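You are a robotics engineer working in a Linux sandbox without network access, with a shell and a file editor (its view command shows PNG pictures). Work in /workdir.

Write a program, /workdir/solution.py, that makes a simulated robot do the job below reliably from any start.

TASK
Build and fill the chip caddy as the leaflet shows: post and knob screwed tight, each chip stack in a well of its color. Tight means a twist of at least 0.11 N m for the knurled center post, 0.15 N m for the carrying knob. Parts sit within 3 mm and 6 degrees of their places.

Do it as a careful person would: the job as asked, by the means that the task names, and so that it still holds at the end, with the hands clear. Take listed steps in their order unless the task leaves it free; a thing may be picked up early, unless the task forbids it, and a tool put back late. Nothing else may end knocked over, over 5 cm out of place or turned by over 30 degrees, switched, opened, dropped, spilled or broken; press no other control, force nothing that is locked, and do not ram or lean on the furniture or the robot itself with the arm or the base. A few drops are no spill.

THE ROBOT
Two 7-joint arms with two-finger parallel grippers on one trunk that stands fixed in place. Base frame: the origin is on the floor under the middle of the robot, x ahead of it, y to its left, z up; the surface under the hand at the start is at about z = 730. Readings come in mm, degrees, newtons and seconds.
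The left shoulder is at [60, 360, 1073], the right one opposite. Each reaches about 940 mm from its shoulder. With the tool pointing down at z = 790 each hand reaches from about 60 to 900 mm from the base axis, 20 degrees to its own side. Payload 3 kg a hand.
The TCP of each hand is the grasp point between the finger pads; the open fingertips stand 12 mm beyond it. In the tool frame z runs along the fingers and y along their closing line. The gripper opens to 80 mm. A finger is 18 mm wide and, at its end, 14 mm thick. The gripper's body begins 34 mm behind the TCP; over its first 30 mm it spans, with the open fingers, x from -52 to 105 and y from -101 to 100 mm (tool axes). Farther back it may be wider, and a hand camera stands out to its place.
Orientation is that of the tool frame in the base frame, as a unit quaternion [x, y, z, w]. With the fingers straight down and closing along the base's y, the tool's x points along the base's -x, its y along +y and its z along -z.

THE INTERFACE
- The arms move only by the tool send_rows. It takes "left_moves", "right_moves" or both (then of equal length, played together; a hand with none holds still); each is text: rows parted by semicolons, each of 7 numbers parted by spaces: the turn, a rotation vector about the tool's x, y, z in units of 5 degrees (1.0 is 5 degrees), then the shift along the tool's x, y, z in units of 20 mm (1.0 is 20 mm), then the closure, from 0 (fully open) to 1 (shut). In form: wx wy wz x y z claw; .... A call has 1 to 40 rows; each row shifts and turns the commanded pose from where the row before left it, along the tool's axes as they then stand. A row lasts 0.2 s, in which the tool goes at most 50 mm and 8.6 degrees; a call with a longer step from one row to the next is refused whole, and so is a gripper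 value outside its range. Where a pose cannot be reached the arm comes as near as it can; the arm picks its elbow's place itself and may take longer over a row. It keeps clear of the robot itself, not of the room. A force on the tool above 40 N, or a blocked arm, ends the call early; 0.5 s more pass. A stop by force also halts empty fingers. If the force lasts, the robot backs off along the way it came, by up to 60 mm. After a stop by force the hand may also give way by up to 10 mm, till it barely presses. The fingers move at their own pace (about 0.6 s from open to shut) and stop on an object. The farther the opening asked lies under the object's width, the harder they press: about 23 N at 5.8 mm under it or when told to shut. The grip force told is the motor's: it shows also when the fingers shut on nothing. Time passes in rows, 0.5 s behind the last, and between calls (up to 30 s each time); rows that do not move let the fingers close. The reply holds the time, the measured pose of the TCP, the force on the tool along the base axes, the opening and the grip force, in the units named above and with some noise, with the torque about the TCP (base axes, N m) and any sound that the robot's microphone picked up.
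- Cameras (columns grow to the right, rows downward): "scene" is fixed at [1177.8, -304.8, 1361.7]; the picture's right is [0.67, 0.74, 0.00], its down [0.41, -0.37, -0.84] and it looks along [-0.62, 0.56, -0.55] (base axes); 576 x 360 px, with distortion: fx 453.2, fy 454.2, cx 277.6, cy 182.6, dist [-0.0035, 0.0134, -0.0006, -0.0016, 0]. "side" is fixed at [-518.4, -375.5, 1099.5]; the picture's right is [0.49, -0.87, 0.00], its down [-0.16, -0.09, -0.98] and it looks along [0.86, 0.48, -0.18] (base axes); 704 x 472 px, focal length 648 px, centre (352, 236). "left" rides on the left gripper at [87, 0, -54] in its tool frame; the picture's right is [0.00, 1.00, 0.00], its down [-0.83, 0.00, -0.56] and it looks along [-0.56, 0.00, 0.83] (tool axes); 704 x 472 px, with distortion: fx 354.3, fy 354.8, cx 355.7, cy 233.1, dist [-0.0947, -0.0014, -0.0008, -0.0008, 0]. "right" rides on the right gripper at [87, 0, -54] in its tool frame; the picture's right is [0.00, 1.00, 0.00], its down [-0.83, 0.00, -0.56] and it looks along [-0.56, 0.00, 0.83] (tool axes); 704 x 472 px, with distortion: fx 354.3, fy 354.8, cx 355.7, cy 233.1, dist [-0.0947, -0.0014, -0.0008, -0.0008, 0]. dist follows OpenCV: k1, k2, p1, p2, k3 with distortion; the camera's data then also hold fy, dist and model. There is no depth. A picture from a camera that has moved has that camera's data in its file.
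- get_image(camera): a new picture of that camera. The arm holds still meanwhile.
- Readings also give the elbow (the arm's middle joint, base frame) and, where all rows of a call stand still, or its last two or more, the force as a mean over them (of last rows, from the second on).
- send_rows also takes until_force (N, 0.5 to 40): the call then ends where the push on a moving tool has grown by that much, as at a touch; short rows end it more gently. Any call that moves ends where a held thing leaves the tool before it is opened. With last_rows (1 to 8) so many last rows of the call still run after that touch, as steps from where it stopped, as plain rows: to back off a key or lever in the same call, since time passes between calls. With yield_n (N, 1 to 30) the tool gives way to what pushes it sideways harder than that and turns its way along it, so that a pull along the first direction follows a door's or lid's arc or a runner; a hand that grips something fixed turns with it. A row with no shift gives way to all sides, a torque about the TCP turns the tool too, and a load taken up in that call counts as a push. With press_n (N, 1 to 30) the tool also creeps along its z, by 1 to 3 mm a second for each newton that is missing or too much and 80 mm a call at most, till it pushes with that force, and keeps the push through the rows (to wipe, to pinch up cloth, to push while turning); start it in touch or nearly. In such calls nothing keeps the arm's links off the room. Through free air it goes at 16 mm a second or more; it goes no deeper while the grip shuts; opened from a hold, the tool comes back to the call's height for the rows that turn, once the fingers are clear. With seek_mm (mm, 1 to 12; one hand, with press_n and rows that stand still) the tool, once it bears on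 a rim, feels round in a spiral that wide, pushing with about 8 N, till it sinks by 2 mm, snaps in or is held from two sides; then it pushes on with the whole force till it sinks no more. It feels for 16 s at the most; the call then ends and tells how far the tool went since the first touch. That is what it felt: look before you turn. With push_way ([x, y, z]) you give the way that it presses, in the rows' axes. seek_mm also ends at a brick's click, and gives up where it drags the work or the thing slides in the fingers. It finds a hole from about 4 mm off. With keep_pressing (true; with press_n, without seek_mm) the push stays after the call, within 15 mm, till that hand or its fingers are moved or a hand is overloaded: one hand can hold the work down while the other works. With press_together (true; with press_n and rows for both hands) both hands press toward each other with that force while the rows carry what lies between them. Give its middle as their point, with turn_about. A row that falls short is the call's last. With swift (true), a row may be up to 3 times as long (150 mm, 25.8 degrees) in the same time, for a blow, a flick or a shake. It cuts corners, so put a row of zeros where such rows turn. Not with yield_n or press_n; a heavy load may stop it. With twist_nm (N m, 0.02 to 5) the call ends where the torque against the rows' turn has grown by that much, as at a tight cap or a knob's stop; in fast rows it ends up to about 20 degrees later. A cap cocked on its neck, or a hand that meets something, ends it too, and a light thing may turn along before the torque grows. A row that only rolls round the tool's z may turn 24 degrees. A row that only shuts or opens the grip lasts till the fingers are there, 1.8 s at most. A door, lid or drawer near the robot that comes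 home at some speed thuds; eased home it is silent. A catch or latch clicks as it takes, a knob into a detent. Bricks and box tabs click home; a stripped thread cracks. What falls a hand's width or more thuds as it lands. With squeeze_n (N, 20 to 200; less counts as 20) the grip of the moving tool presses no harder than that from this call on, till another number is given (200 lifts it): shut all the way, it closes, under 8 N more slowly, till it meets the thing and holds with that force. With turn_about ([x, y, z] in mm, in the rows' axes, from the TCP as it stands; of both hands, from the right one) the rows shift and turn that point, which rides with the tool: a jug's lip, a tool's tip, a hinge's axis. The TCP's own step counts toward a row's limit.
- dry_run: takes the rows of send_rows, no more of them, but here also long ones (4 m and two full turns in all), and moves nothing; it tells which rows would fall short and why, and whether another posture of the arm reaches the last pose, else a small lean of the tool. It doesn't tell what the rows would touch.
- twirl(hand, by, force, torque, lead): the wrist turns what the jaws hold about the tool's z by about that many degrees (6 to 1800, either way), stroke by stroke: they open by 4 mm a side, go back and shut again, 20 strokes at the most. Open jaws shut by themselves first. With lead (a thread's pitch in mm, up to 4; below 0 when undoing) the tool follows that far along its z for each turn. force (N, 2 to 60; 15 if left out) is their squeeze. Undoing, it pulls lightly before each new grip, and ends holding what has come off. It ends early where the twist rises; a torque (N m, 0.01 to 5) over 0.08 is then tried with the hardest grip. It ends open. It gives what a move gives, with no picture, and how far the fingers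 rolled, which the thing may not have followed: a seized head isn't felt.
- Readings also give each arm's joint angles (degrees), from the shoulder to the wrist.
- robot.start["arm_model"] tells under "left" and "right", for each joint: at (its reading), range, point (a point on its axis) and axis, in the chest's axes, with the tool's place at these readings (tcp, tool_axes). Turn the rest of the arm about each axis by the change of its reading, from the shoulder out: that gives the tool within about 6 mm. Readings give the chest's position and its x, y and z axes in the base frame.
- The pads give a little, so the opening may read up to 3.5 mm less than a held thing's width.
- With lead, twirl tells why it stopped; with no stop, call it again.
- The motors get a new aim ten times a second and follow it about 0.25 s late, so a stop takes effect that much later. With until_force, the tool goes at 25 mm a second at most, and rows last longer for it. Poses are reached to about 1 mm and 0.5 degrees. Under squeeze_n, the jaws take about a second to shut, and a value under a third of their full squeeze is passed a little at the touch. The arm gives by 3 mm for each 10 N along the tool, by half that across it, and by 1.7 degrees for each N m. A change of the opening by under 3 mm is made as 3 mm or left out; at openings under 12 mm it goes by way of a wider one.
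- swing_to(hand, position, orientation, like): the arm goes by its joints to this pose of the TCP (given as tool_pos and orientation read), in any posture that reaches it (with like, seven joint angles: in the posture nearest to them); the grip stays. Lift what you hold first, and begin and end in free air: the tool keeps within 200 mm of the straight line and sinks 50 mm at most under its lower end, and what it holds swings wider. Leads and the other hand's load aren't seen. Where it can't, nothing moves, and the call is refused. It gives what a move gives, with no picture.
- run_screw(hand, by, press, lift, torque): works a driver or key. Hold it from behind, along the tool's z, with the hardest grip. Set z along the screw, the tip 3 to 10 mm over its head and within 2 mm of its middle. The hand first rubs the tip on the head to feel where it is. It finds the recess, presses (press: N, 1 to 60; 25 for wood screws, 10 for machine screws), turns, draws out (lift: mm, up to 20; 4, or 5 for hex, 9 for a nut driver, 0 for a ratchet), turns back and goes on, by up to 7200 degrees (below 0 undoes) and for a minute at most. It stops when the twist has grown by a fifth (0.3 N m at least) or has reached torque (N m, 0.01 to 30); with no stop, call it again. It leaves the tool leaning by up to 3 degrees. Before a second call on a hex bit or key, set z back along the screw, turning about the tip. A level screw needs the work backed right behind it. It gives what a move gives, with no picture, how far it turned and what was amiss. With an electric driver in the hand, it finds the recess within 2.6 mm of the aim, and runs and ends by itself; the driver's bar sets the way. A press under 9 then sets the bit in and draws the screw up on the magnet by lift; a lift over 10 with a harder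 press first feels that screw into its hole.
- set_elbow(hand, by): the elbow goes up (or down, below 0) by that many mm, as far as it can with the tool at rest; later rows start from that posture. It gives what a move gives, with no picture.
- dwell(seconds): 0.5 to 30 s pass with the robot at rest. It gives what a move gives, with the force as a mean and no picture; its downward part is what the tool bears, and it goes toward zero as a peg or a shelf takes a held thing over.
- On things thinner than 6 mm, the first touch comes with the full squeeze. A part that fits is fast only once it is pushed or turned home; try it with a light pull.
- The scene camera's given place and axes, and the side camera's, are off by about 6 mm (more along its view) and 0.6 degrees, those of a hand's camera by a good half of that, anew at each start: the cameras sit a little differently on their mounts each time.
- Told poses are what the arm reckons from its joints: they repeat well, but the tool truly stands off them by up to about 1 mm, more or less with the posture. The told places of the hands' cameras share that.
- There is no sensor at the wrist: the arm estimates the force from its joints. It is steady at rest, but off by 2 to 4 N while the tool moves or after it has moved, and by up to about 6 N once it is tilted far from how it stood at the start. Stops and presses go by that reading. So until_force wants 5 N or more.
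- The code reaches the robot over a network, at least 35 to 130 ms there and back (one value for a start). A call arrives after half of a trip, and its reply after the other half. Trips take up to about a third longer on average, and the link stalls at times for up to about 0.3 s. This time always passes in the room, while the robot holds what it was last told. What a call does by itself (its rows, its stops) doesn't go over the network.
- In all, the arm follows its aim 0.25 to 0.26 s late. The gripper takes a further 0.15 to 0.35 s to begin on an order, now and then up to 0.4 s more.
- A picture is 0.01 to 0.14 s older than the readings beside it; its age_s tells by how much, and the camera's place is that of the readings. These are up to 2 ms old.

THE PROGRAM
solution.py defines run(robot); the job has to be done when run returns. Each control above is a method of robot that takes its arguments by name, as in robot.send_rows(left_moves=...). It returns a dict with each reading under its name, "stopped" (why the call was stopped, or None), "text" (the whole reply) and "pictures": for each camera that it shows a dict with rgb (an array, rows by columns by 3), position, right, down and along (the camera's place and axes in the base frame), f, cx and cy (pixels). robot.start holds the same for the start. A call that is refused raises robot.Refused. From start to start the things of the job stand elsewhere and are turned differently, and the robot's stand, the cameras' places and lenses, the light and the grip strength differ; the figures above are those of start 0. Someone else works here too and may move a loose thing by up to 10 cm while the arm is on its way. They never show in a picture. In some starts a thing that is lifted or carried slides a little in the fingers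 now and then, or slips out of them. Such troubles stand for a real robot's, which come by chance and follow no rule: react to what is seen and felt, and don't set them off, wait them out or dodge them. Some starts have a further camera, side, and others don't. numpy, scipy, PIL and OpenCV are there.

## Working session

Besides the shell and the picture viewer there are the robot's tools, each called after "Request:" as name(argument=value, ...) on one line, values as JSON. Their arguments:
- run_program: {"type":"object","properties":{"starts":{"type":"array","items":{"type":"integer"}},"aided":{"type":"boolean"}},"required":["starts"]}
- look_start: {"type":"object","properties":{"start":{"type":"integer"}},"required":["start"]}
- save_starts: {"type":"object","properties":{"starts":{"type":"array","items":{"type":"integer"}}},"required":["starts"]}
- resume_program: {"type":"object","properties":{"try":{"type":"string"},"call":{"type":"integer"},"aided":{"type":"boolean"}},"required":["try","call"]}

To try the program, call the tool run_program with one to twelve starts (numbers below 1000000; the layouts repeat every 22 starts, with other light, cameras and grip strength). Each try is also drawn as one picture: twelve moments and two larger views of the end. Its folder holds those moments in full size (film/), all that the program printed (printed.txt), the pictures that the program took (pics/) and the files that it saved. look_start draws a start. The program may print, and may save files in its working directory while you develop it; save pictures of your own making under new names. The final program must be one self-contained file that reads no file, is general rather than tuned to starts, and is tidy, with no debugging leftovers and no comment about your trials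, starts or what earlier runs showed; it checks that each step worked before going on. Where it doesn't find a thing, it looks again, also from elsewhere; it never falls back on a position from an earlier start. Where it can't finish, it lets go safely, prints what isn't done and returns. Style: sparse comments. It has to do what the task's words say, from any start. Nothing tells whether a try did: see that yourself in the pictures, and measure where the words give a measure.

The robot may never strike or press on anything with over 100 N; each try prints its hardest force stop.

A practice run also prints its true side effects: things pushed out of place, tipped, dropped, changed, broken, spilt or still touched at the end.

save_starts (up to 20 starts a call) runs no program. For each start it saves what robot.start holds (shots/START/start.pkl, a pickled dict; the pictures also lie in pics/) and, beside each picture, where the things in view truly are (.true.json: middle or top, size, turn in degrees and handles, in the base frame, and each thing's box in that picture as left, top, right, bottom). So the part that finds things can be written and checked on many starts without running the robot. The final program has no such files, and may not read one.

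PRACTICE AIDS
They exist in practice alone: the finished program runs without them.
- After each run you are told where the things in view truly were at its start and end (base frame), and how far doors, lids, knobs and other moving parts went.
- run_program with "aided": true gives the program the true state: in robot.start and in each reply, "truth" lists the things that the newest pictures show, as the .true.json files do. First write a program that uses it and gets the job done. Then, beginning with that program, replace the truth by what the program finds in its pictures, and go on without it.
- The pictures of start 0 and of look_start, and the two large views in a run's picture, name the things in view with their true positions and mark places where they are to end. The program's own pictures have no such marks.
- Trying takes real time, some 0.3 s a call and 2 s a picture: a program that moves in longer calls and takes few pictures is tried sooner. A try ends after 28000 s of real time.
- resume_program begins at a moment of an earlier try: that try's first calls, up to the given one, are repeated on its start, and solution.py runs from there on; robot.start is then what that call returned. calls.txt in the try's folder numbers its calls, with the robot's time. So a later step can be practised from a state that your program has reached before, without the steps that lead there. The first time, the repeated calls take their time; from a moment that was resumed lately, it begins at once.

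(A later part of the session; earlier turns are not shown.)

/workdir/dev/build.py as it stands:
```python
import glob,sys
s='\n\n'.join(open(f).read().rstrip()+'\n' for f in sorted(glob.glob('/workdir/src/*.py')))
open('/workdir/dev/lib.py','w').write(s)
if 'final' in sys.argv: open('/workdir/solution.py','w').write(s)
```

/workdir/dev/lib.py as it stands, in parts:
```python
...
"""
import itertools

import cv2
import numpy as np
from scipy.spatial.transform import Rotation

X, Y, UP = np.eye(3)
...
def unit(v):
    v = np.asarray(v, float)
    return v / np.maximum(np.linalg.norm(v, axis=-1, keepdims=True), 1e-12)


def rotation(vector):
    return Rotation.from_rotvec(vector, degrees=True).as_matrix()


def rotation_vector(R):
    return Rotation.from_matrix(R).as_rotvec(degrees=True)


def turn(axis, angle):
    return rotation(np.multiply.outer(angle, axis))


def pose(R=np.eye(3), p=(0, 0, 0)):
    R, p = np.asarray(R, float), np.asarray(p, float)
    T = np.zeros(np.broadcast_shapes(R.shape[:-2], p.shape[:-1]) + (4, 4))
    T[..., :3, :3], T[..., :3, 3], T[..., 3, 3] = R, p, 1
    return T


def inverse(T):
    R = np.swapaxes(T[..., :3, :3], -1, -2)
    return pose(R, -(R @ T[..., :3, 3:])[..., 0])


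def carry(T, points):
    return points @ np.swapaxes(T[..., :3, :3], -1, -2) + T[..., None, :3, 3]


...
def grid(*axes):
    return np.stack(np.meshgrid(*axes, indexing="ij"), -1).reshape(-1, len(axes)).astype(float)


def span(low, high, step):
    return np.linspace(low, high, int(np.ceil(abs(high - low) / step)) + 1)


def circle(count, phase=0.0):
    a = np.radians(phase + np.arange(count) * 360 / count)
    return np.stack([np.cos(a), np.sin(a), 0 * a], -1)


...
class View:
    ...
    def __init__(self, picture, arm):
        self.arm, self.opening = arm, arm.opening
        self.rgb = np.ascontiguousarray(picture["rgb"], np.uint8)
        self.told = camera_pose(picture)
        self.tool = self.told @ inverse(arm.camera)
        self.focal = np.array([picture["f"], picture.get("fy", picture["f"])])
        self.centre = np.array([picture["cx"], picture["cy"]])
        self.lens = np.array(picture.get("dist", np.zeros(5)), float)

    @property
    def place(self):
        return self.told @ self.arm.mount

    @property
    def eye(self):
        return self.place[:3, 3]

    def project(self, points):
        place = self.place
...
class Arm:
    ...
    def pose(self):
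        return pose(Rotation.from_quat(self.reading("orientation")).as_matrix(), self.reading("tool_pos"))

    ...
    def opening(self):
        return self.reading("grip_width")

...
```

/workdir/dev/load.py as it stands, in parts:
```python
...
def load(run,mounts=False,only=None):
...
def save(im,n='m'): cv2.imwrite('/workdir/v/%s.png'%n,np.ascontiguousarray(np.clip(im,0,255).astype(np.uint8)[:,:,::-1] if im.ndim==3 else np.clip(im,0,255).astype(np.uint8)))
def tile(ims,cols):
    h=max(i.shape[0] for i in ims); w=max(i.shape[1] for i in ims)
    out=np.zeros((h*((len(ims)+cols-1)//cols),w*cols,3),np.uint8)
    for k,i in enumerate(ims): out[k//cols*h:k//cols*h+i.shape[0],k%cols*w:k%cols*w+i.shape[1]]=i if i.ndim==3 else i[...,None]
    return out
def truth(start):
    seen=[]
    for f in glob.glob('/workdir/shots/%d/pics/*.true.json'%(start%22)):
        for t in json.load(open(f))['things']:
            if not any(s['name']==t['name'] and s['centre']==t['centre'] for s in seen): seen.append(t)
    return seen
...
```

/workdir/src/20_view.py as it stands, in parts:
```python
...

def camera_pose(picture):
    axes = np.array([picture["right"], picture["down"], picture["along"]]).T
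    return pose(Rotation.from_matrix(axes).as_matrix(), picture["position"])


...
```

View /workdir/v/m.png

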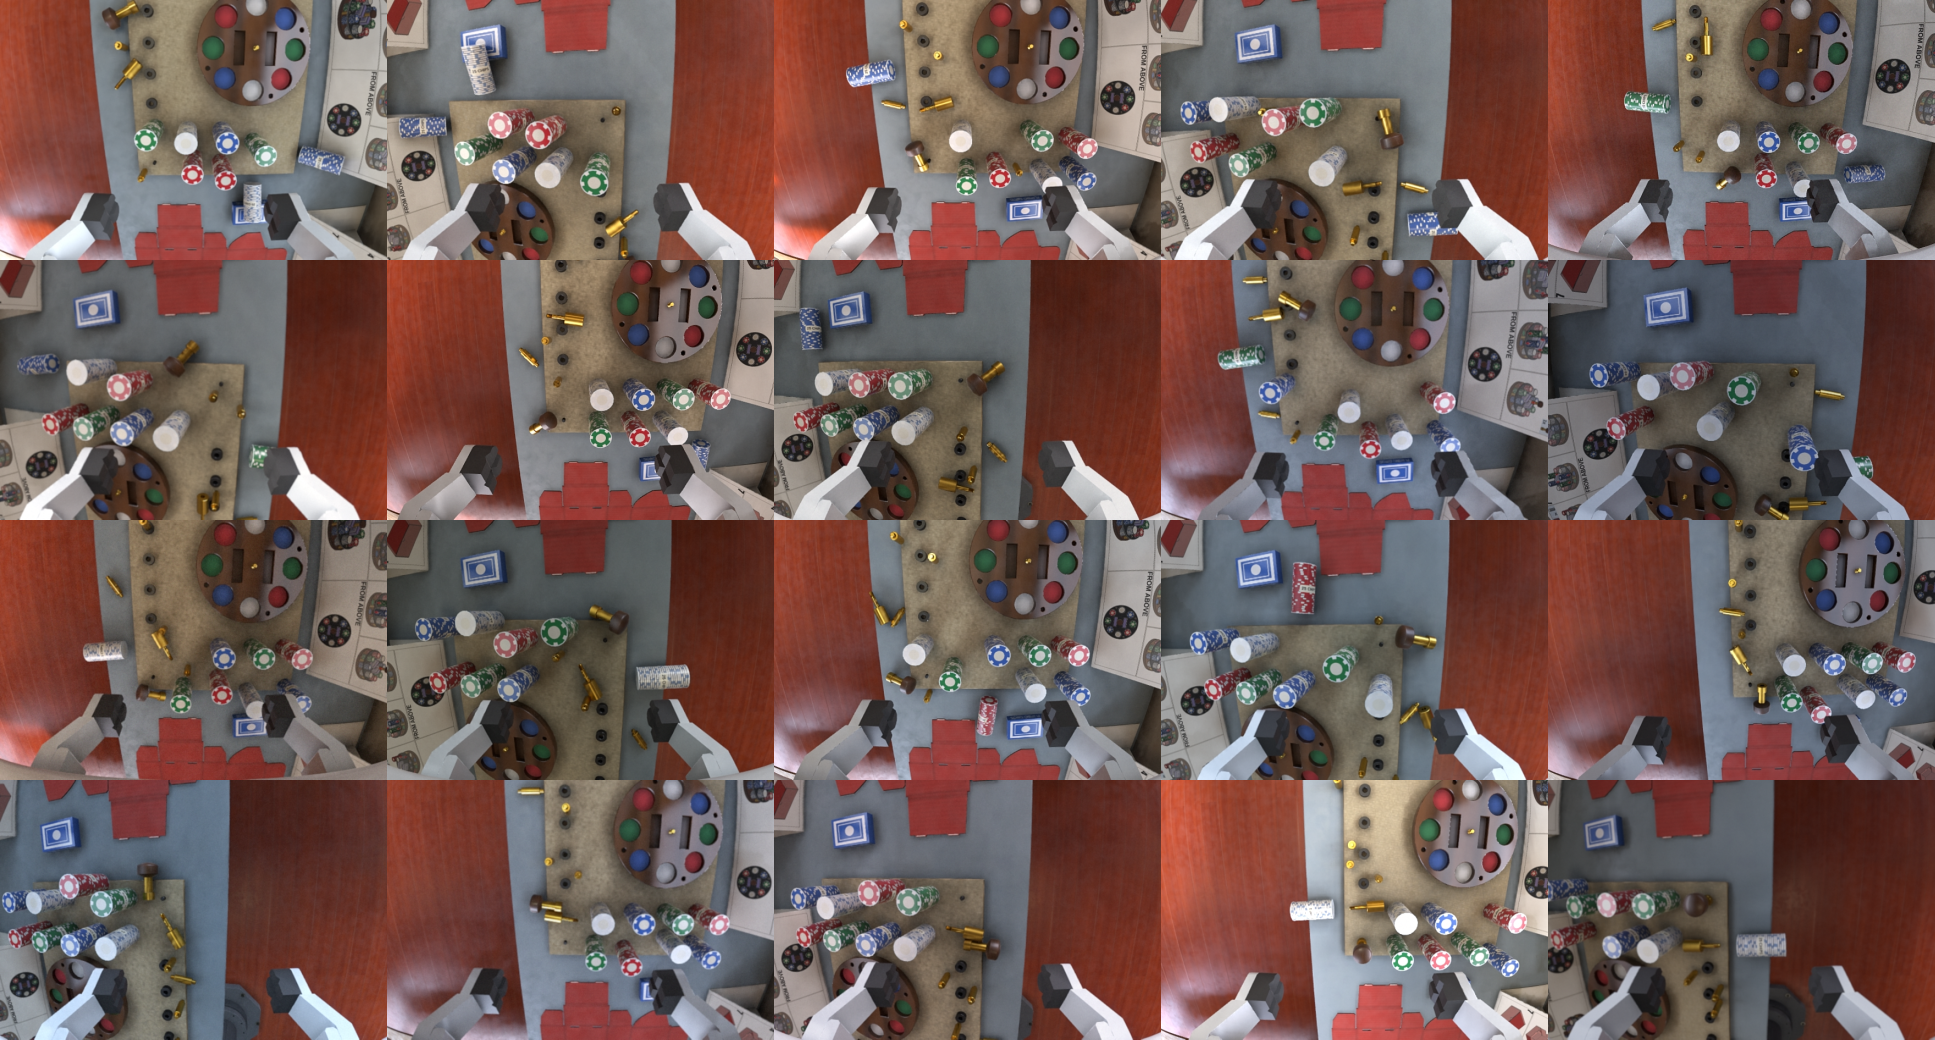

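```bash
cd /workdir; cat > src/10_shapes.py <<'E'
# ---------------------------------------------------------------- shapes of the parts

def rod(radius, low, high, at=(0, 0)):
    return [at[0], at[1], low, high, radius, 0]


def block(half_x, half_y, low, high, at=(0, 0)):
    return [at[0], at[1], low, high, half_x, half_y]


def crossings(solids, origin, rays):
    """Where rays enter and leave the side walls, and the end planes, of upright rods and blocks."""
    x, y, low, high, half_x, half_y = solids.T
    dx, dy, dz = np.where(np.abs(rays) < 1e-9, 1e-9, rays).T[..., None]
    x, y = x - origin[0], y - origin[1]
    a, b = dx * dx + dy * dy, x * dx + y * dy
    root = np.sqrt(np.maximum(b * b - a * (x * x + y * y - half_x * half_x), 0))
    enter, leave = (b - root) / a, (b + root) / a
    if half_y.any():
        wide, deep = half_x / np.abs(dx), half_y / np.abs(dy)
        enter = np.where(half_y > 0, np.maximum(x / dx - wide, y / dy - deep), enter)
        leave = np.where(half_y > 0, np.minimum(x / dx + wide, y / dy + deep), leave)
    bottom, top = (low - origin[2]) / dz, (high - origin[2]) / dz
    return enter, leave, np.minimum(bottom, top), np.maximum(bottom, top)


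def rims(solid, step):
    """Points on the sharp edges of a solid, with the edges' directions."""
    x, y, low, high, half_x, half_y = solid
    if not half_y:
        ring = circle(int(np.clip(6.3 * half_x / step, 16, 120)))
        return [np.c_[ring * half_x + (x, y, z), np.cross(UP, ring)] for z in (low, high)]
    half, lines = np.array([half_x, half_y, (high - low) / 2]), []
    for k, way in enumerate(np.eye(3)):
        points = grid(*[span(1.5 - h, h - 1.5, step) if i == k else (-h, h) for i, h in enumerate(half)])
        lines.append(np.c_[points + (x, y, (low + high) / 2), np.tile(way, (len(points), 1))])
    return lines


def filling(solid, step):
    """Points all through a solid, its faces included."""
    x, y, low, high, half_x, half_y = solid
    if half_y:
        flat = grid(span(-half_x, half_x, step), span(-half_y, half_y, step), [0])
    else:
        flat = np.concatenate([r * circle(int(6.3 * r / step) + 1) for r in span(0, half_x, step)])
    return np.concatenate([flat + (x, y, z) for z in span(low, high, step)])


class Shape:
    """A union of upright rods and blocks, less some holes; z is the part's own axis."""

    def __init__(self, solids, holes=(), step=3.0):
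        self.solids, self.holes, self.step = np.array(solids, float), np.array(holes, float), step
        self.edges = np.concatenate([edge for solid in (*solids, *holes) for edge in rims(solid, step)])
        self.low, self.high = self.solids[:, 2].min(), self.solids[:, 3].max()
        self.middle = UP * (self.low + self.high) / 2
        self.radius = np.hypot(*self.edges[:, :2].T).max()
        self.size = np.linalg.norm(self.edges[:, :3] - self.middle, axis=1).max()

    def points(self, step):
        return np.concatenate([filling(solid, step) for solid in self.solids])

    def hit(self, origin, rays):
        """How far along each ray the shape is met."""
        enter, leave, first, last = crossings(self.solids, origin, rays)
        enter = np.maximum(enter, first)
        reach = np.where((enter < np.minimum(leave, last)) & (enter > 0), enter, np.inf).min(1)
        if len(self.holes):
            enter, leave, first, last = crossings(self.holes, origin, rays)
            reach[((enter < first) & (last < leave) & (reach[:, None] > first - 1e-6)).any(1)] = np.inf
        return reach

    def outline(self, eye):
        """Points of the silhouette as seen from the eye, and the directions that lead out of it."""
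        edges = [self.edges]
        for x, y, low, high, radius, _ in self.solids[self.solids[:, 5] == 0]:
            toward = np.arctan2(eye[1] - y, eye[0] - x)
            aside = np.arccos(radius / max(np.hypot(eye[0] - x, eye[1] - y), radius))
            for a in (toward - aside, toward + aside):
                limb = grid([x + radius * np.cos(a)], [y + radius * np.sin(a)],
                            span(low + 0.7, high - 0.7, self.step * 0.7))
                edges.append(np.c_[limb, np.tile(UP, (len(limb), 1))])
        points, tangents = np.hsplit(np.concatenate(edges), 2)
        across = unit(np.cross(points - eye, tangents))
        ahead, behind = (np.isfinite(self.hit(eye, points - eye + side * across)) for side in (0.2, -0.2))
        return points[ahead != behind], np.where(behind[:, None], across, -across)[ahead != behind]


WELLS = list(zip(["white", "red", "green", "blue"] * 2, 78 * circle(8)))
SOCKETS = 95 * circle(4, 22.5)
POCKETS = 29.7 * circle(2, 90)
BASE_HEIGHT, WELL_DEPTH, POCKET_DEPTH, PEG, PILLAR_BODY = 20.0, 8.4, 8.4, 8.0, 35.0

BASE = Shape([rod(108, -BASE_HEIGHT, 0), rod(3.7, 0, 13)],
             [rod(20.4, -WELL_DEPTH, 0, at) for _, at in WELLS], step=4)
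PLATE = Shape([rod(107.5, 0, 5), rod(11, 5, 24)],
              [rod(20.7, 0, 5, at) for _, at in WELLS] + [rod(4.5, 0, 5, at) for at in SOCKETS]
              + [block(30.5, 10.2, 0, 5, at) for at in POCKETS], step=5)
POST = Shape([rod(11.7, 0, 34.5), rod(3.8, 34.5, 69)], step=2)
PILLAR = Shape([rod(3.75, 0, PEG), rod(6.75, PEG, PEG + PILLAR_BODY), rod(3.75, PEG + PILLAR_BODY, 51)], step=1.6)
KNOB = Shape([rod(10.7, 0, 13), rod(7.5, 13, 41), rod(14, 42.5, 46), rod(18.7, 46, 61), rod(13, 61, 64)], step=2)
STACK = Shape([rod(19.5, 0, 83)])
DECK = Shape([block(29, 9, 0, 89)])
E
cat > src/25_fit.py <<'E'
# ---------------------------------------------------------------- fitting shapes to pictures

def sample(image, pixels, outside=0):
    flat = np.reshape(pixels, (-1, 1, 2)) if np.ndim(pixels) != 3 else pixels
    found = cv2.remap(image, flat.astype(np.float32), None, cv2.INTER_LINEAR, borderValue=outside)
    return found.reshape(np.shape(pixels)[:-1] + image.shape[2:])


def likeness(colours, inside, outside):
    """For each colour, how much more it is found among the inside samples than the outside ones."""
    light = np.log(colours + 10)
    features = np.stack([light.mean(-1) * 5 - 11, (light[..., 0] - light[..., 1]) * 12 + 12,
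                         (light[..., 2] - light[..., 1]) * 12 + 12])
    bins = np.ravel_multi_index(tuple(features.astype(int)), (18, 26, 26), mode="clip")
    ours, theirs = (gaussian_filter(np.bincount(bins[:, chosen].ravel(), minlength=18 * 26 * 26)
                                    .reshape(18, 26, 26) / chosen.sum(), 0.6).ravel()[bins]
                    for chosen in (inside, outside))
    return (ours + 0.01) / (ours + theirs + 0.02)


def trace(view, shape, place, others, reach):
    """Finds the shape's border in a picture, within reach of where it is expected."""
    eye = view.eye
    points, outward = shape.outline(carry(inverse(place), eye[None])[0])
    world = carry(place, points)
    pixels = view.project(world)
    seen = sample(view.open, pixels) > 0.99
    centre = carry(place, shape.middle[None])[0]
    for other in others:
        nearest = unit(centre - eye) @ (other.centre - eye)
        if np.linalg.norm(other.centre - eye - nearest * unit(centre - eye)) < other.shape.size + shape.size:
            back = inverse(other.place)
            seen &= other.shape.hit(carry(back, eye[None])[0], (world - eye) @ back[:3, :3].T) > 0.995
    if seen.sum() < 12:
        return None
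    points, pixels = points[seen], pixels[seen]
    normals = view.project(world[seen] + 0.2 * outward[seen] @ place[:3, :3].T) - pixels
    scale = np.median(np.linalg.norm(normals, axis=1)) / 0.2
    normals = unit(normals)

    step = max(reach * scale, 1.8) / 8
    offsets = np.arange(-16, 17) * step
    colours = sample(view.smooth, pixels[:, None] + normals[:, None] * offsets[:, None])
    depth = min(16 * step, 1.5 * shape.radius * scale)
    total = np.cumsum(likeness(colours, (offsets < -2 * step) & (offsets >= -max(depth, 4 * step)),
                               offsets > 2 * step), 1)
    at = np.arange(8, 25)
    fall = (total[:, at - 1] - total[:, at - 8] - total[:, at + 7] + total[:, at]) / 7
    slope = np.linalg.norm(colours[:, at + 1] - colours[:, at - 1], axis=2)
    slope /= slope.max(1, keepdims=True) + 4 * step
    merit = (np.maximum(fall, 0) + 0.08) * slope * np.exp(-0.5 * ((at - 16) / 10) ** 2)
    best = np.arange(len(points)), merit.argmax(1)
    found = pixels + normals * offsets[at][best[1], None]
    return view, points, found, normals, np.clip(fall[best] * 2.5, 0, 1) * slope[best], scale


def fit(shape, start, views, spread, others=(), reaches=(4, 2.5, 1.5, 1, 1), axes=np.eye(3), arm=None):
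    """Refines a shape's pose from its outline; tells the pose and what share of the outline agrees.

    The spread (three shifts, three turns, in the given axes) says how far the start may be off.
    With an arm given, the mount of its camera is refined too.
    """
    frame = pose(axes, carry(start, shape.middle[None])[0])
    mount = arm.mount if arm else None
    spread = np.r_[0.3, spread, [4, 4, 4, 0.5, 0.5, 0.5] if arm else []]

    def arrange(x):
        if arm:
            arm.mount = mount @ pose(rotation(x[10:13]), x[7:10])
        return frame @ pose(rotation(x[4:7]), x[1:4]) @ inverse(frame) @ start

    def misses(x):
        place = arrange(x)
        return np.concatenate([np.sum((view.project(carry(place, points)) - found) * normals, 1) + x[0]
                               for view, points, found, normals, _, _ in traces])

    x = np.zeros(len(spread))
    for reach in reaches:
        place = arrange(x)
        traces = [t for t in (trace(view, shape, place, others, reach) for view in views) if t]
        if not traces:
            return arrange(x * 0), 0.0
        trust = np.concatenate([t[4] for t in traces])
        scale = np.concatenate([np.full(len(t[4]), t[5]) for t in traces])
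        miss = misses(x)
        slopes = np.stack([(misses(x + 0.01 * nudge) - miss) / 0.01 for nudge in np.eye(len(x))], 1)
        change = np.zeros(len(x))
        for share in (1, 0.5, 0.25):
            blur = np.maximum(share * reach * scale, 0.6)
            weights = 0.5 * trust / (1 + ((miss + slopes @ change) / blur) ** 2)
            change = np.linalg.solve(slopes.T * weights @ slopes + np.diag(spread ** -2.0),
                                     -slopes.T * weights @ miss - x / spread ** 2)
        x += change
    close = np.abs(misses(x)) < np.maximum(0.9, 0.5 * scale)
    return arrange(x), float(np.mean(trust * close))
E
python3 - <<'E'
import re
p='/workdir/src/20_view.py'; s=open(p).read()
s=s.replace('''    @property
    def place(self):''','''    @cached_property
    def smooth(self):
        return cv2.GaussianBlur(self.rgb.astype(np.float32), (0, 0), 0.6)

    @cached_property
    def open(self):
        """1 where the picture shows the room, 0 at its border and on the fingers."""
        mask = np.zeros(self.rgb.shape[:2], np.float32)
        mask[5:-12, 5:-5] = 1
        for side in (1, -1):
            for upper, lower in zip(FINGER, FINGER[1:]):
                corners = [(x, side * (self.opening / 2 + y), z) for z, half, inner, outer in (upper, lower)
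                           for x in (-half, half) for y in (inner, outer)]
                hull = cv2.convexHull(self.project(carry(self.tool, np.array(corners))).astype(np.int32))
                cv2.fillConvexPoly(mask, hull, 0)
        return cv2.erode(mask, np.ones((7, 7)))

    @property
    def place(self):''')
open(p,'w').write(s)
p='/workdir/src/00_head.py'; s=open(p).read()
s=s.replace("import itertools\n","import itertools\nfrom functools import cached_property\n").replace("from scipy.spatial","from scipy.ndimage import gaussian_filter\nfrom scipy.spatial")
open(p,'w').write(s)
p='/workdir/src/10_shapes.py'; s=open(p).read()
s+='''
# Sections of a finger along the tool's z: z, half width, inner and outer face from the half opening.
FINGER = [(12, 9, 0, 14), (-5, 9, 0, 14), (-23, 11, 8, 24), (-36, 14, 4, 28)]
'''
open(p,'w').write(s)
E
cat > src/50_find.py <<'E'
# ---------------------------------------------------------------- finding the parts

def chroma(colours):
    light = np.log(colours + 10)
    return light - light.mean(-1, keepdims=True)


def overhead(views, xs, ys, z):
    """The views' colours on a level plane, NaN where a view does not show it."""
    points = grid(xs, ys, [z]).reshape(len(xs), len(ys), 3)
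    pixels = [view.project(points) for view in views]
    return np.array([np.where(sample(view.open, p)[..., None] > 0.99, sample(view.smooth, p), np.nan)
                     for view, p in zip(views, pixels)])


def average(values, least=0.0):
    return np.nansum(values, 0) / (np.sum(np.isfinite(values), 0) + least + 1e-6)


def spot_base(views, z):
    """A rough pose of the base, from the ring of colours in its wells."""
    xs, ys = np.arange(200, 1050, 3.0), np.arange(-400, 600, 3.0)
    tints = cv2.blur(average(chroma(overhead(views, xs, ys, z - 4)), 0.3), (8, 8))
    best = (-np.inf, None)
    for R in turn(UP, np.arange(-90, 90, 4.0)):
        shown = [np.roll(tints[..., ("red", "green", "blue").index(colour)], -np.rint(R @ at / 3).astype(int)[:2], (0, 1))
                 for colour, at in WELLS if colour != "white"]
        merit = np.minimum(shown, 0.45).mean(0) + np.min(shown, 0)
        i, j = np.unravel_index(merit.argmax(), merit.shape)
        if merit[i, j] > best[0]:
            best = merit[i, j], pose(R, (xs[i], ys[j], z))
    return best[1]
E
python3 dev/build.py
cat >> dev/load.py <<'E'
def overlay(v,items,s=1,col=(255,255,0)):
    im=cv2.resize(v.rgb,None,fx=s,fy=s,interpolation=cv2.INTER_CUBIC)
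    for shape,T in items:
        P,_=shape.outline(lib.carry(lib.inverse(T),v.eye[None])[0])
        for u in (v.project(lib.carry(T,P))+.5)*s-.5:
            x,y=int(round(u[0])),int(round(u[1]))
            if 0<=x<im.shape[1] and 0<=y<im.shape[0]: im[y,x]=col
    return im
def crop(v,shape,T,size=200,others=(),mm=None):
    c=lib.carry(T,shape.middle[None])[0]; u=v.project(c); r=(mm or shape.size*1.25)*v.focal[0]/np.linalg.norm(c-v.eye)*1.15; s=size/2/r
    M=np.array([[s,0,size/2-u[0]*s],[0,s,size/2-u[1]*s]]); im=cv2.warpAffine(v.rgb,M,(size,size),flags=cv2.INTER_CUBIC)
    for sh,TT,col in [(shape,T,(0,255,255))]+[(a,b,(255,0,255)) for a,b in others]:
        P,_=sh.outline(lib.carry(lib.inverse(TT),v.eye[None])[0])
        for q in v.project(lib.carry(TT,P))*s+M[:,2]:
            x,y=int(round(q[0])),int(round(q[1]))
            if 0<=x<size and 0<=y<size: im[y,x]=col
    return im
STARTS=(36,41,37,39,40,25,26,27,30,42)
E
cat > dev/t_base.py <<'E'
from load import *
from lib import *
import time,pickle
out={}
for s in STARTS:
    vs,arms=load('012_start%d'%s); L=[v for v in vs if v.arm.side=='left']; R=[v for v in vs if v.arm.side=='right']
    t=time.time(); T=spot_base(L[:13],759); t1=time.time()-t
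    T,q=fit(BASE,T,L[3:8],[10,10,3,.01,.01,5],reaches=(8,5,3))
    T,q=fit(BASE,T,L,[5,5,3,.01,.01,3],reaches=(5,3,2,1.2,1,1),arm=arms['left'])
    T2,q2=fit(BASE,T,R,[1,1,.5,.01,.01,.2],reaches=(6,4,3,2,1.2,1,1),arm=arms['right'])
    tr=[x for x in truth(s) if x['name']=='caddy base'][0]
    f=lambda M:np.r_[M[:3,3],rotation_vector(M[:3,:3])]
    print(s,tr['centre'][:2],f(T)[[0,1,2,5]],'%.2f'%q,f(arms['left'].mount),'| R',(f(T2)-f(T))[[0,1,2,5]],'%.2f'%q2,f(arms['right'].mount),'%.1f %.1f'%(t1,time.time()-t))
    out[s]=(T,arms['left'].mount,arms['right'].mount)
pickle.dump(out,open('/workdir/dev/calib.pkl','wb'))
ims=[overlay(v,[(BASE,T)])*(0.6+0.4*v.open[...,None]) for v in (L[14],L[15],R[0],R[-1])]
save(tile([i.astype(np.uint8) for i in ims],2))
E
python3 dev/t_base.py
```

```text
36 [588.0, 205.0] [587.99 203.67 759.49  -0.05] 0.80 [ 2.38 -4.24  1.66 -0.07  0.07 -0.05] | R [-0.13  0.96  0.33 -0.04] 0.74 [ 1.86  1.45  3.68 -0.17  0.19  0.15] 0.3 0.9
41 [588.0, 205.0] [588.35 204.88 759.82   0.02] 0.80 [-2.02 -1.97 -1.77 -0.23  0.54  0.27] | R [-0.04  0.54  0.48 -0.09] 0.72 [ 0.82  4.21  5.67 -0.03  0.03 -0.  ] 0.2 0.9
37 [590.0, 199.0] [590.24 199.26 759.44  -1.33] 0.79 [ 2.11  1.05 -7.78 -0.03  0.34 -0.2 ] | R [-0.37  0.13  0.68  0.01] 0.70 [ 4.41 -0.98  1.93  0.04 -0.31  0.25] 0.2 0.8
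39 [588.0, 255.0] [588.19 255.17 758.97  -0.02] 0.78 [ 1.58  1.6   7.18 -0.12  0.51  0.05] | R [ 0.1   0.4   0.18 -0.11] 0.72 [ 1.41  1.54  1.44 -0.05  0.24  0.11] 0.2 0.8
40 [588.0, 155.0] [587.8  154.8  759.54   0.  ] 0.79 [-1.22 -4.08 -0.91 -0.09 -0.02  0.27] | R [-0.51  0.96  0.61  0.04] 0.72 [ 1.14 -1.84  0.76  0.21  0.22 -0.34] 0.2 0.8
25 [591.0, 200.0] [590.61 199.88 759.55  -0.69] 0.74 [ 1.22  3.35 -6.63 -0.47 -0.08 -0.13] | R [ 0.61  0.49  0.21 -0.03] 0.69 [ 1.85 -0.33 -7.87 -0.21  0.14  0.36] 0.2 0.8
26 [583.0, 196.0] [582.2  196.7  759.19   0.55] 0.78 [ 0.46  1.87  1.   -0.38  0.07 -0.35] | R [-0.32 -0.43 -0.1  -0.08] 0.69 [-1.55 -3.73 -0.63 -0.1   0.22  0.17] 0.2 0.8
27 [592.0, 302.0] [591.72 303.16 759.42   0.47] 0.75 [-0.47 -4.17  4.46 -0.09 -0.03  0.16] | R [ 0.39 -0.28  0.11 -0.11] 0.71 [ 0.08 -3.27 -2.43 -0.03 -0.11  0.11] 0.2 0.7
30 [594.0, 256.0] [592.71 256.44 760.28  -0.23] 0.71 [ 4.09 -2.93 -1.43 -0.28 -0.29 -0.41] | R [ 1.22 -0.81  0.09 -0.1 ] 0.74 [ 1.46  0.47 -4.47  0.14 -0.12 -0.34] 0.2 0.7
42 [588.0, 305.0] [588.49 304.5  760.23  -0.08] 0.72 [ 0.04 -2.09  1.37  0.5   0.18 -0.1 ] | R [-1.68  0.93 -0.08  0.15] 0.60 [ 4.26 -0.3   0.1   0.1   0.26 -0.07] 0.2 0.7
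```

View /workdir/v/m.png

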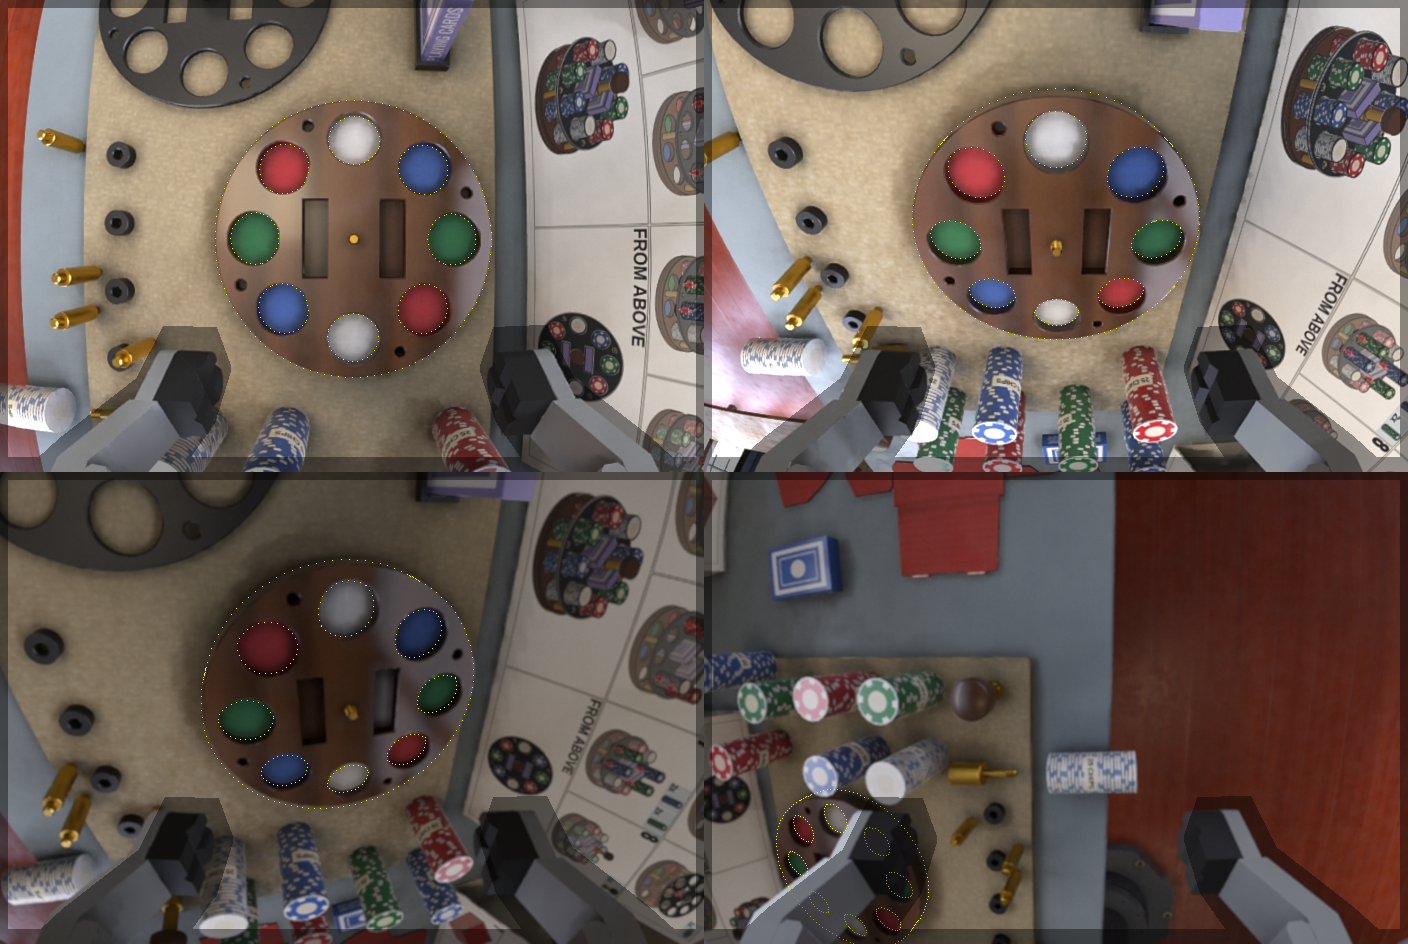

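```bash
cd /workdir; python3 - <<'E'
p='/workdir/src/20_view.py'; s=open(p).read()
s=s.replace('''    @cached_property
    def open(self):
        """1 where the picture shows the room, 0 at its border and on the fingers."""
''','''    def mask_fingers(self):
        """Marks the pixels that show the room."""
''').replace("        return cv2.erode(mask, np.ones((7, 7)))","        self.open = cv2.erode(mask, np.ones((7, 7)))")
s=s.replace('''np.zeros(5)), float)
''','''np.zeros(5)), float)
        self.mask_fingers()
''')
open(p,'w').write(s)
p='/workdir/src/10_shapes.py'; s=open(p).read()
s=s.replace("(-23, 11, 8, 24), (-36, 14, 4, 28)","(-23, 11, 8, 25), (-36, 14, 4, 30)")
open(p,'w').write(s)
E
python3 dev/build.py
cat >> dev/load.py <<'E'
import pickle
def survey(s):
    vs,arms=load('012_start%d'%s); T,arms['left'].mount,arms['right'].mount=pickle.load(open('/workdir/dev/calib.pkl','rb'))[s]
    for v in vs: v.mask_fingers()
    return vs,arms,T
E
cat > dev/t_col.py <<'E'
from load import *
from lib import *
import matplotlib
E
python3 -c "import matplotlib" ; cat > dev/t_col.py <<'E'
from load import *
from lib import *
acc={}
for s in STARTS:
    vs,arms,T=survey(s); tr=truth(s)
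    for side in ('left','right'):
        V=[v for v in vs if v.arm.side==side]
        def col(P):
            c=np.array([np.where(sample(v.open,v.project(P))[:,None]>.99,sample(v.smooth,v.project(P)),np.nan) for v in V]).reshape(-1,3); return c[np.isfinite(c[:,0])]
        w=np.median(col(np.concatenate([carry(T,a+8*circle(8)-UP*8) for c,a in WELLS if c=='white'])),0)
        if side=='left': print(s,'white',w,end=' ')
        else: print(w)
        def add(n,P):
            c=col(P)*(180/w); l=np.log(c+10); acc.setdefault(n,[]).append(np.c_[l.mean(1),l[:,0]-l[:,1],l[:,2]-l[:,1]])
        add('mat',carry(T,grid([-120,-90],[-100,-130],[-20]))); add('table',carry(T,grid([-250,-200,330],[-290,-280],[-29])))
        add('wood',carry(T,grid([-45,45],[-10,10],[0])));add('floor',carry(T,grid([-45,45],[-400],[0]))); add('plate',carry(T,[-218,-128,-15]+45*circle(2)))
        for t in tr:
            c=np.array(t['centre'],float)
            if 'pillar' in t['name']: add('brass',c+grid([-1,1],[-1,1],[-2,2]))
            if 'stack' in t['name'] or 'deck' in t['name']: add(t['name'][:6],c+grid([-5,5],[-5,5],[-5,0,5]))
im=np.zeros((900,1500,3),np.uint8)+255
names=list(acc)
for k,n in enumerate(names):
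    a=np.concatenate(acc[n]); print(n,len(a),*[np.percentile(a[:,i],[5,25,50,75,95]) for i in range(3)])
    ox,oy=k%5*300,k//5*300
    cv2.rectangle(im,(ox,oy),(ox+300,oy+300),(0,0,0)); cv2.line(im,(ox+150,oy),(ox+150,oy+300),(200,200,200)); cv2.line(im,(ox,oy+120),(ox+300,oy+120),(200,200,200))
    for l,r,b in a[np.random.permutation(len(a))[:2500]]:
        g=l-(r+b)/3; c=np.exp([g+r,g,g+b])-10
        cv2.circle(im,(int(ox+150+r*100),int(oy+120-b*100)),1,tuple(int(x) for x in np.clip(c,0,230)),-1)
    cv2.putText(im,n,(ox+5,oy+20),0,.6,(0,0,0))
save(im)
E
python3 dev/t_col.py
```

```text
36 white [183.21 183.18 186.72] [164.44 157.25 154.13]
41 white [156.9  145.99 143.23] [151.14 145.61 143.54]
37 white [130.96 128.19 131.58] [132.75 123.11 119.75]
39 white [137.78 127.19 123.71] [123.68 118.35 114.83]
40 white [147.36 147.98 159.32] [116.86 119.8  131.13]
25 white [144.9  133.39 124.89] [116.22 111.09 103.16]
26 white [154.55 152.8  155.85] [134.79 135.89 139.74]
27 white [128.73 129.67 139.86] [122.49 129.61 142.59]
30 white [148.48 150.16 161.04] [151.73 143.14 148.12]
42 white [196.11 189.49 187.77] [118.49 110.49 107.94]
mat 566 [4.17 4.45 4.9  5.07 5.16] [-0.03  0.03  0.07  0.08  0.1 ] [-0.22 -0.2  -0.19 -0.09  0.04]
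table 467 [4.98 5.09 5.16 5.24 5.33] [-0.12 -0.1  -0.09 -0.08 -0.07] [0.02 0.03 0.04 0.05 0.08]
wood 832 [4.2  4.34 4.46 4.87 5.15] [0.03 0.12 0.28 0.33 0.38] [-0.36 -0.28 -0.22 -0.02  0.03]
floor 193 [4.38 4.5  4.59 4.69 4.92] [0.3  0.55 0.62 0.71 0.79] [-0.38 -0.27 -0.21 -0.11  0.01]
plate 133 [4.12 4.26 4.35 4.45 4.65] [-0.04 -0.    0.01  0.02  0.04] [-0.12 -0.08 -0.04 -0.01  0.05]
brass 4969 [4.07 4.23 4.35 4.65 5.24] [0.12 0.24 0.29 0.32 0.35] [-1.24 -1.08 -0.97 -0.85 -0.57]
white  3961 [4.67 4.9  5.08 5.38 5.64] [-0.08 -0.03 -0.01  0.01  0.04] [-0.09 -0.03  0.    0.03  0.1 ]
red ch 4134 [4.14 4.35 4.65 5.02 5.52] [-0.03  0.19  0.45  0.75  0.98] [-0.1  -0.04 -0.01  0.04  0.14]
green  4063 [4.11 4.33 4.66 5.02 5.53] [-0.62 -0.45 -0.24 -0.1  -0.01] [-0.42 -0.33 -0.2  -0.1  -0.01]
blue c 3860 [4.32 4.53 4.81 5.11 5.53] [-0.28 -0.17 -0.09 -0.04  0.02] [-0.04  0.1   0.22  0.35  0.46]
purple 1635 [4.82 5.   5.14 5.25 5.41] [-0.01  0.01  0.04  0.05  0.07] [0.   0.08 0.19 0.28 0.33]Traceback (most recent call last):
  File "<string>", line 1, in <module>
    import matplotlib
ModuleNotFoundError: No module named 'matplotlib'
```

View /workdir/v/m.png

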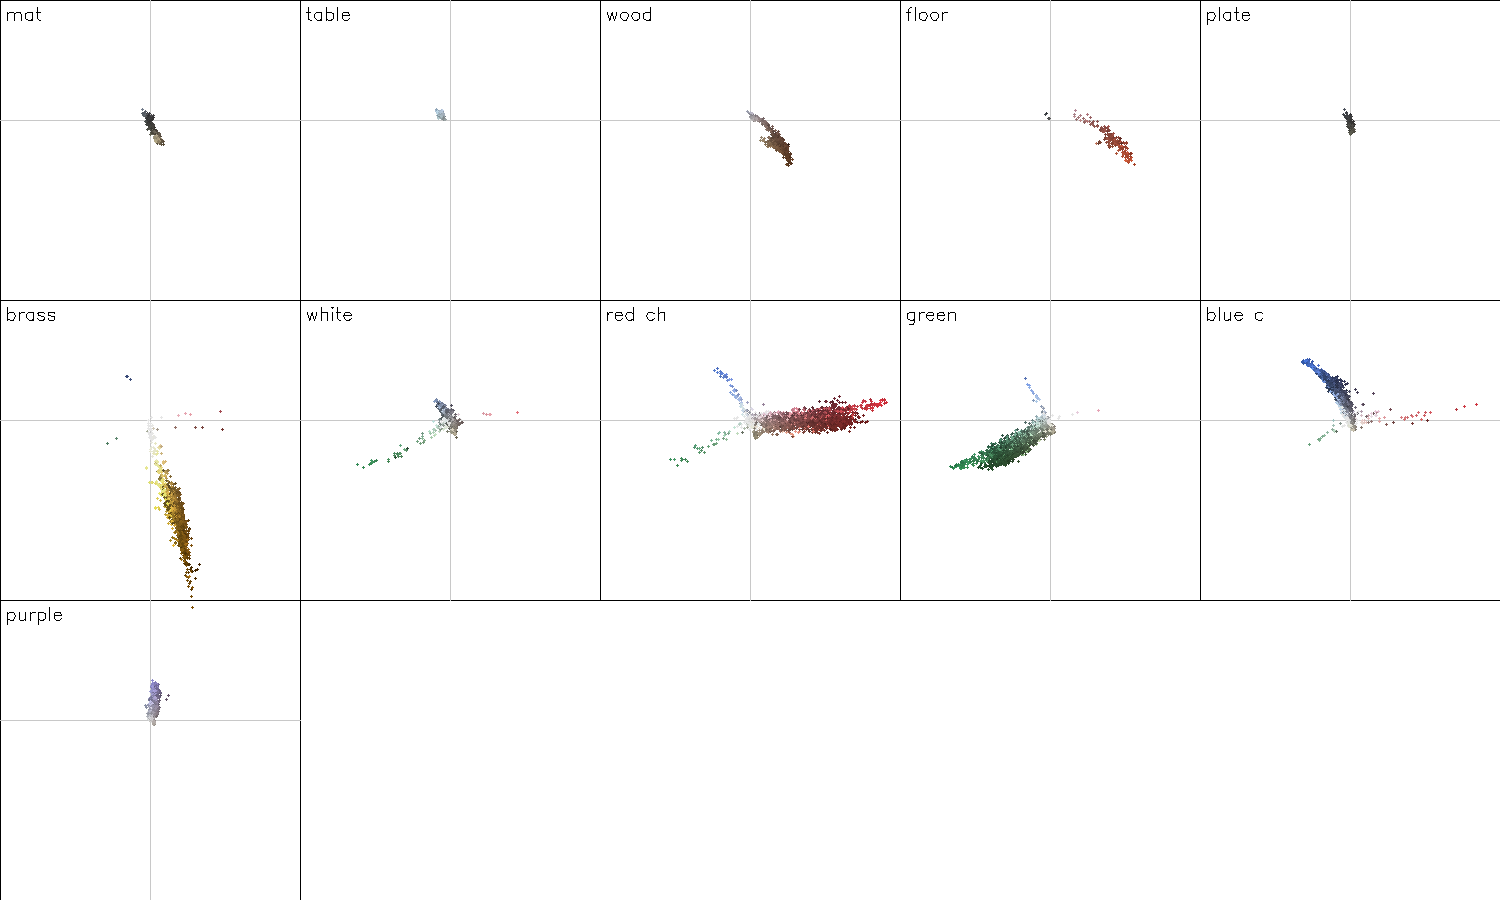

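```bash
cd /workdir; python3 - <<'E'
p='/workdir/src/20_view.py'; s=open(p).read()
s=s.replace('''    def mask_fingers(self):''','''    @cached_property
    def materials(self):
        """For each material, how much each pixel looks like it, from 0 to 1."""
        light = np.log(self.smooth * (180 / self.arm.white).astype(np.float32) + 10)
        level, red, blue = light.mean(2), light[..., 0] - light[..., 1], light[..., 2] - light[..., 1]
        hue, strength = np.degrees(np.arctan2(blue, red)), np.hypot(red, blue)

        def tinted(middle, width, least):
            off = np.abs((hue - middle + 180) % 360 - 180)
            return ramp(off, 1.3 * width, 0.8 * width) * ramp(strength, 0.75 * least, 1.25 * least)

        def blur(image, size):
            return cv2.GaussianBlur(image, (0, 0), size)

        def closed(image, size):
            return cv2.morphologyEx(image, cv2.MORPH_CLOSE, disc(size))

        rough = np.abs(blur(level, 0.5) - blur(level, 2))
        spotted = ramp(cv2.morphologyEx(closed(rough, 2), cv2.MORPH_OPEN, disc(4)), 0.012, 0.035)
        neutral = ramp(np.hypot(blur(red, 1.5) + 0.01, blur(blue, 1.5)), 0.11, 0.06)
        return {"brass": tinted(-74, 16, 0.44), "wood": tinted(-38, 17, 0.18) * ramp(level, 5.1, 4.8),
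                "black": ramp(level, 4.85, 4.6) * ramp(strength, 0.2, 0.13),
                "purple": closed(tinted(78, 18, 0.1), 4),
                "red": closed(tinted(0, 16, 0.22), 4) * closed(spotted, 6),
                "green": closed(tinted(-143, 22, 0.17), 4),
                "blue": closed(tinted(115, 15, 0.2), 4),
                "white": neutral * np.maximum(spotted * ramp(blur(level, 2), 4.5, 4.8), ramp(level, 5.35, 5.5)),
                "mat": tinted(-69, 15, 0.13) * ramp(strength, 0.42, 0.34) * ramp(level, 4.3, 4.6),
                "table": tinted(155, 30, 0.055) * ramp(strength, 0.2, 0.16) * ramp(level, 4.3, 4.6)}

    def mask_fingers(self):''')
s=s.replace('''def camera_pose(''','''def ramp(value, zero, one):
    return np.clip((value - zero) / (one - zero), 0, 1)


def disc(radius):
    x, y = np.ogrid[-int(radius):int(radius) + 1, -int(radius):int(radius) + 1]
    return (np.hypot(x, y) <= radius + 0.3).astype(np.uint8)


def camera_pose(''')
open(p,'w').write(s)
p='/workdir/src/50_find.py'; s=open(p).read()
s+='''

def white_of(views, base):
    """The colour that a camera gives to the base's white wells."""
    points = carry(base, np.concatenate([at + 7 * circle(8) - WELL_DEPTH * UP for colour, at in WELLS if colour == "white"]))
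    return np.median(np.concatenate([sample(view.smooth, view.project(points))[sample(view.open, view.project(points)) > 0.99]
                                     for view in views]), 0)
'''
open(p,'w').write(s)
p='/workdir/dev/load.py'; s=open(p).read()
s=s.replace("    return vs,arms,T","    for a in arms.values(): a.white=lib.white_of([v for v in vs if v.arm is a],T)\n    return vs,arms,T")
s+='''
COL=dict(brass=(255,200,0),wood=(130,70,20),black=(90,90,90),purple=(200,0,255),red=(255,0,0),green=(0,255,0),blue=(0,80,255),white=(255,255,255),mat=(60,50,20),table=(0,50,60))
def classes(v): return np.clip(sum(m[...,None]*np.array(COL[k]) for k,m in v.materials.items()),0,255).astype(np.uint8)
'''
open(p,'w').write(s)
E
python3 dev/build.py
cat > dev/t_cls.py <<'E'
from load import *
import time
ims=[]
for s,i in ((41,5),(42,-1),(40,11)):
    vs,arms,T=survey(s); v=vs[i]; t=time.time(); ims+=[v.rgb,classes(v)]; print(time.time()-t)
save(tile(ims,2))
E
python3 dev/t_cls.py
```

```text
0.11170721054077148
0.07554769515991211
0.07799386978149414
```

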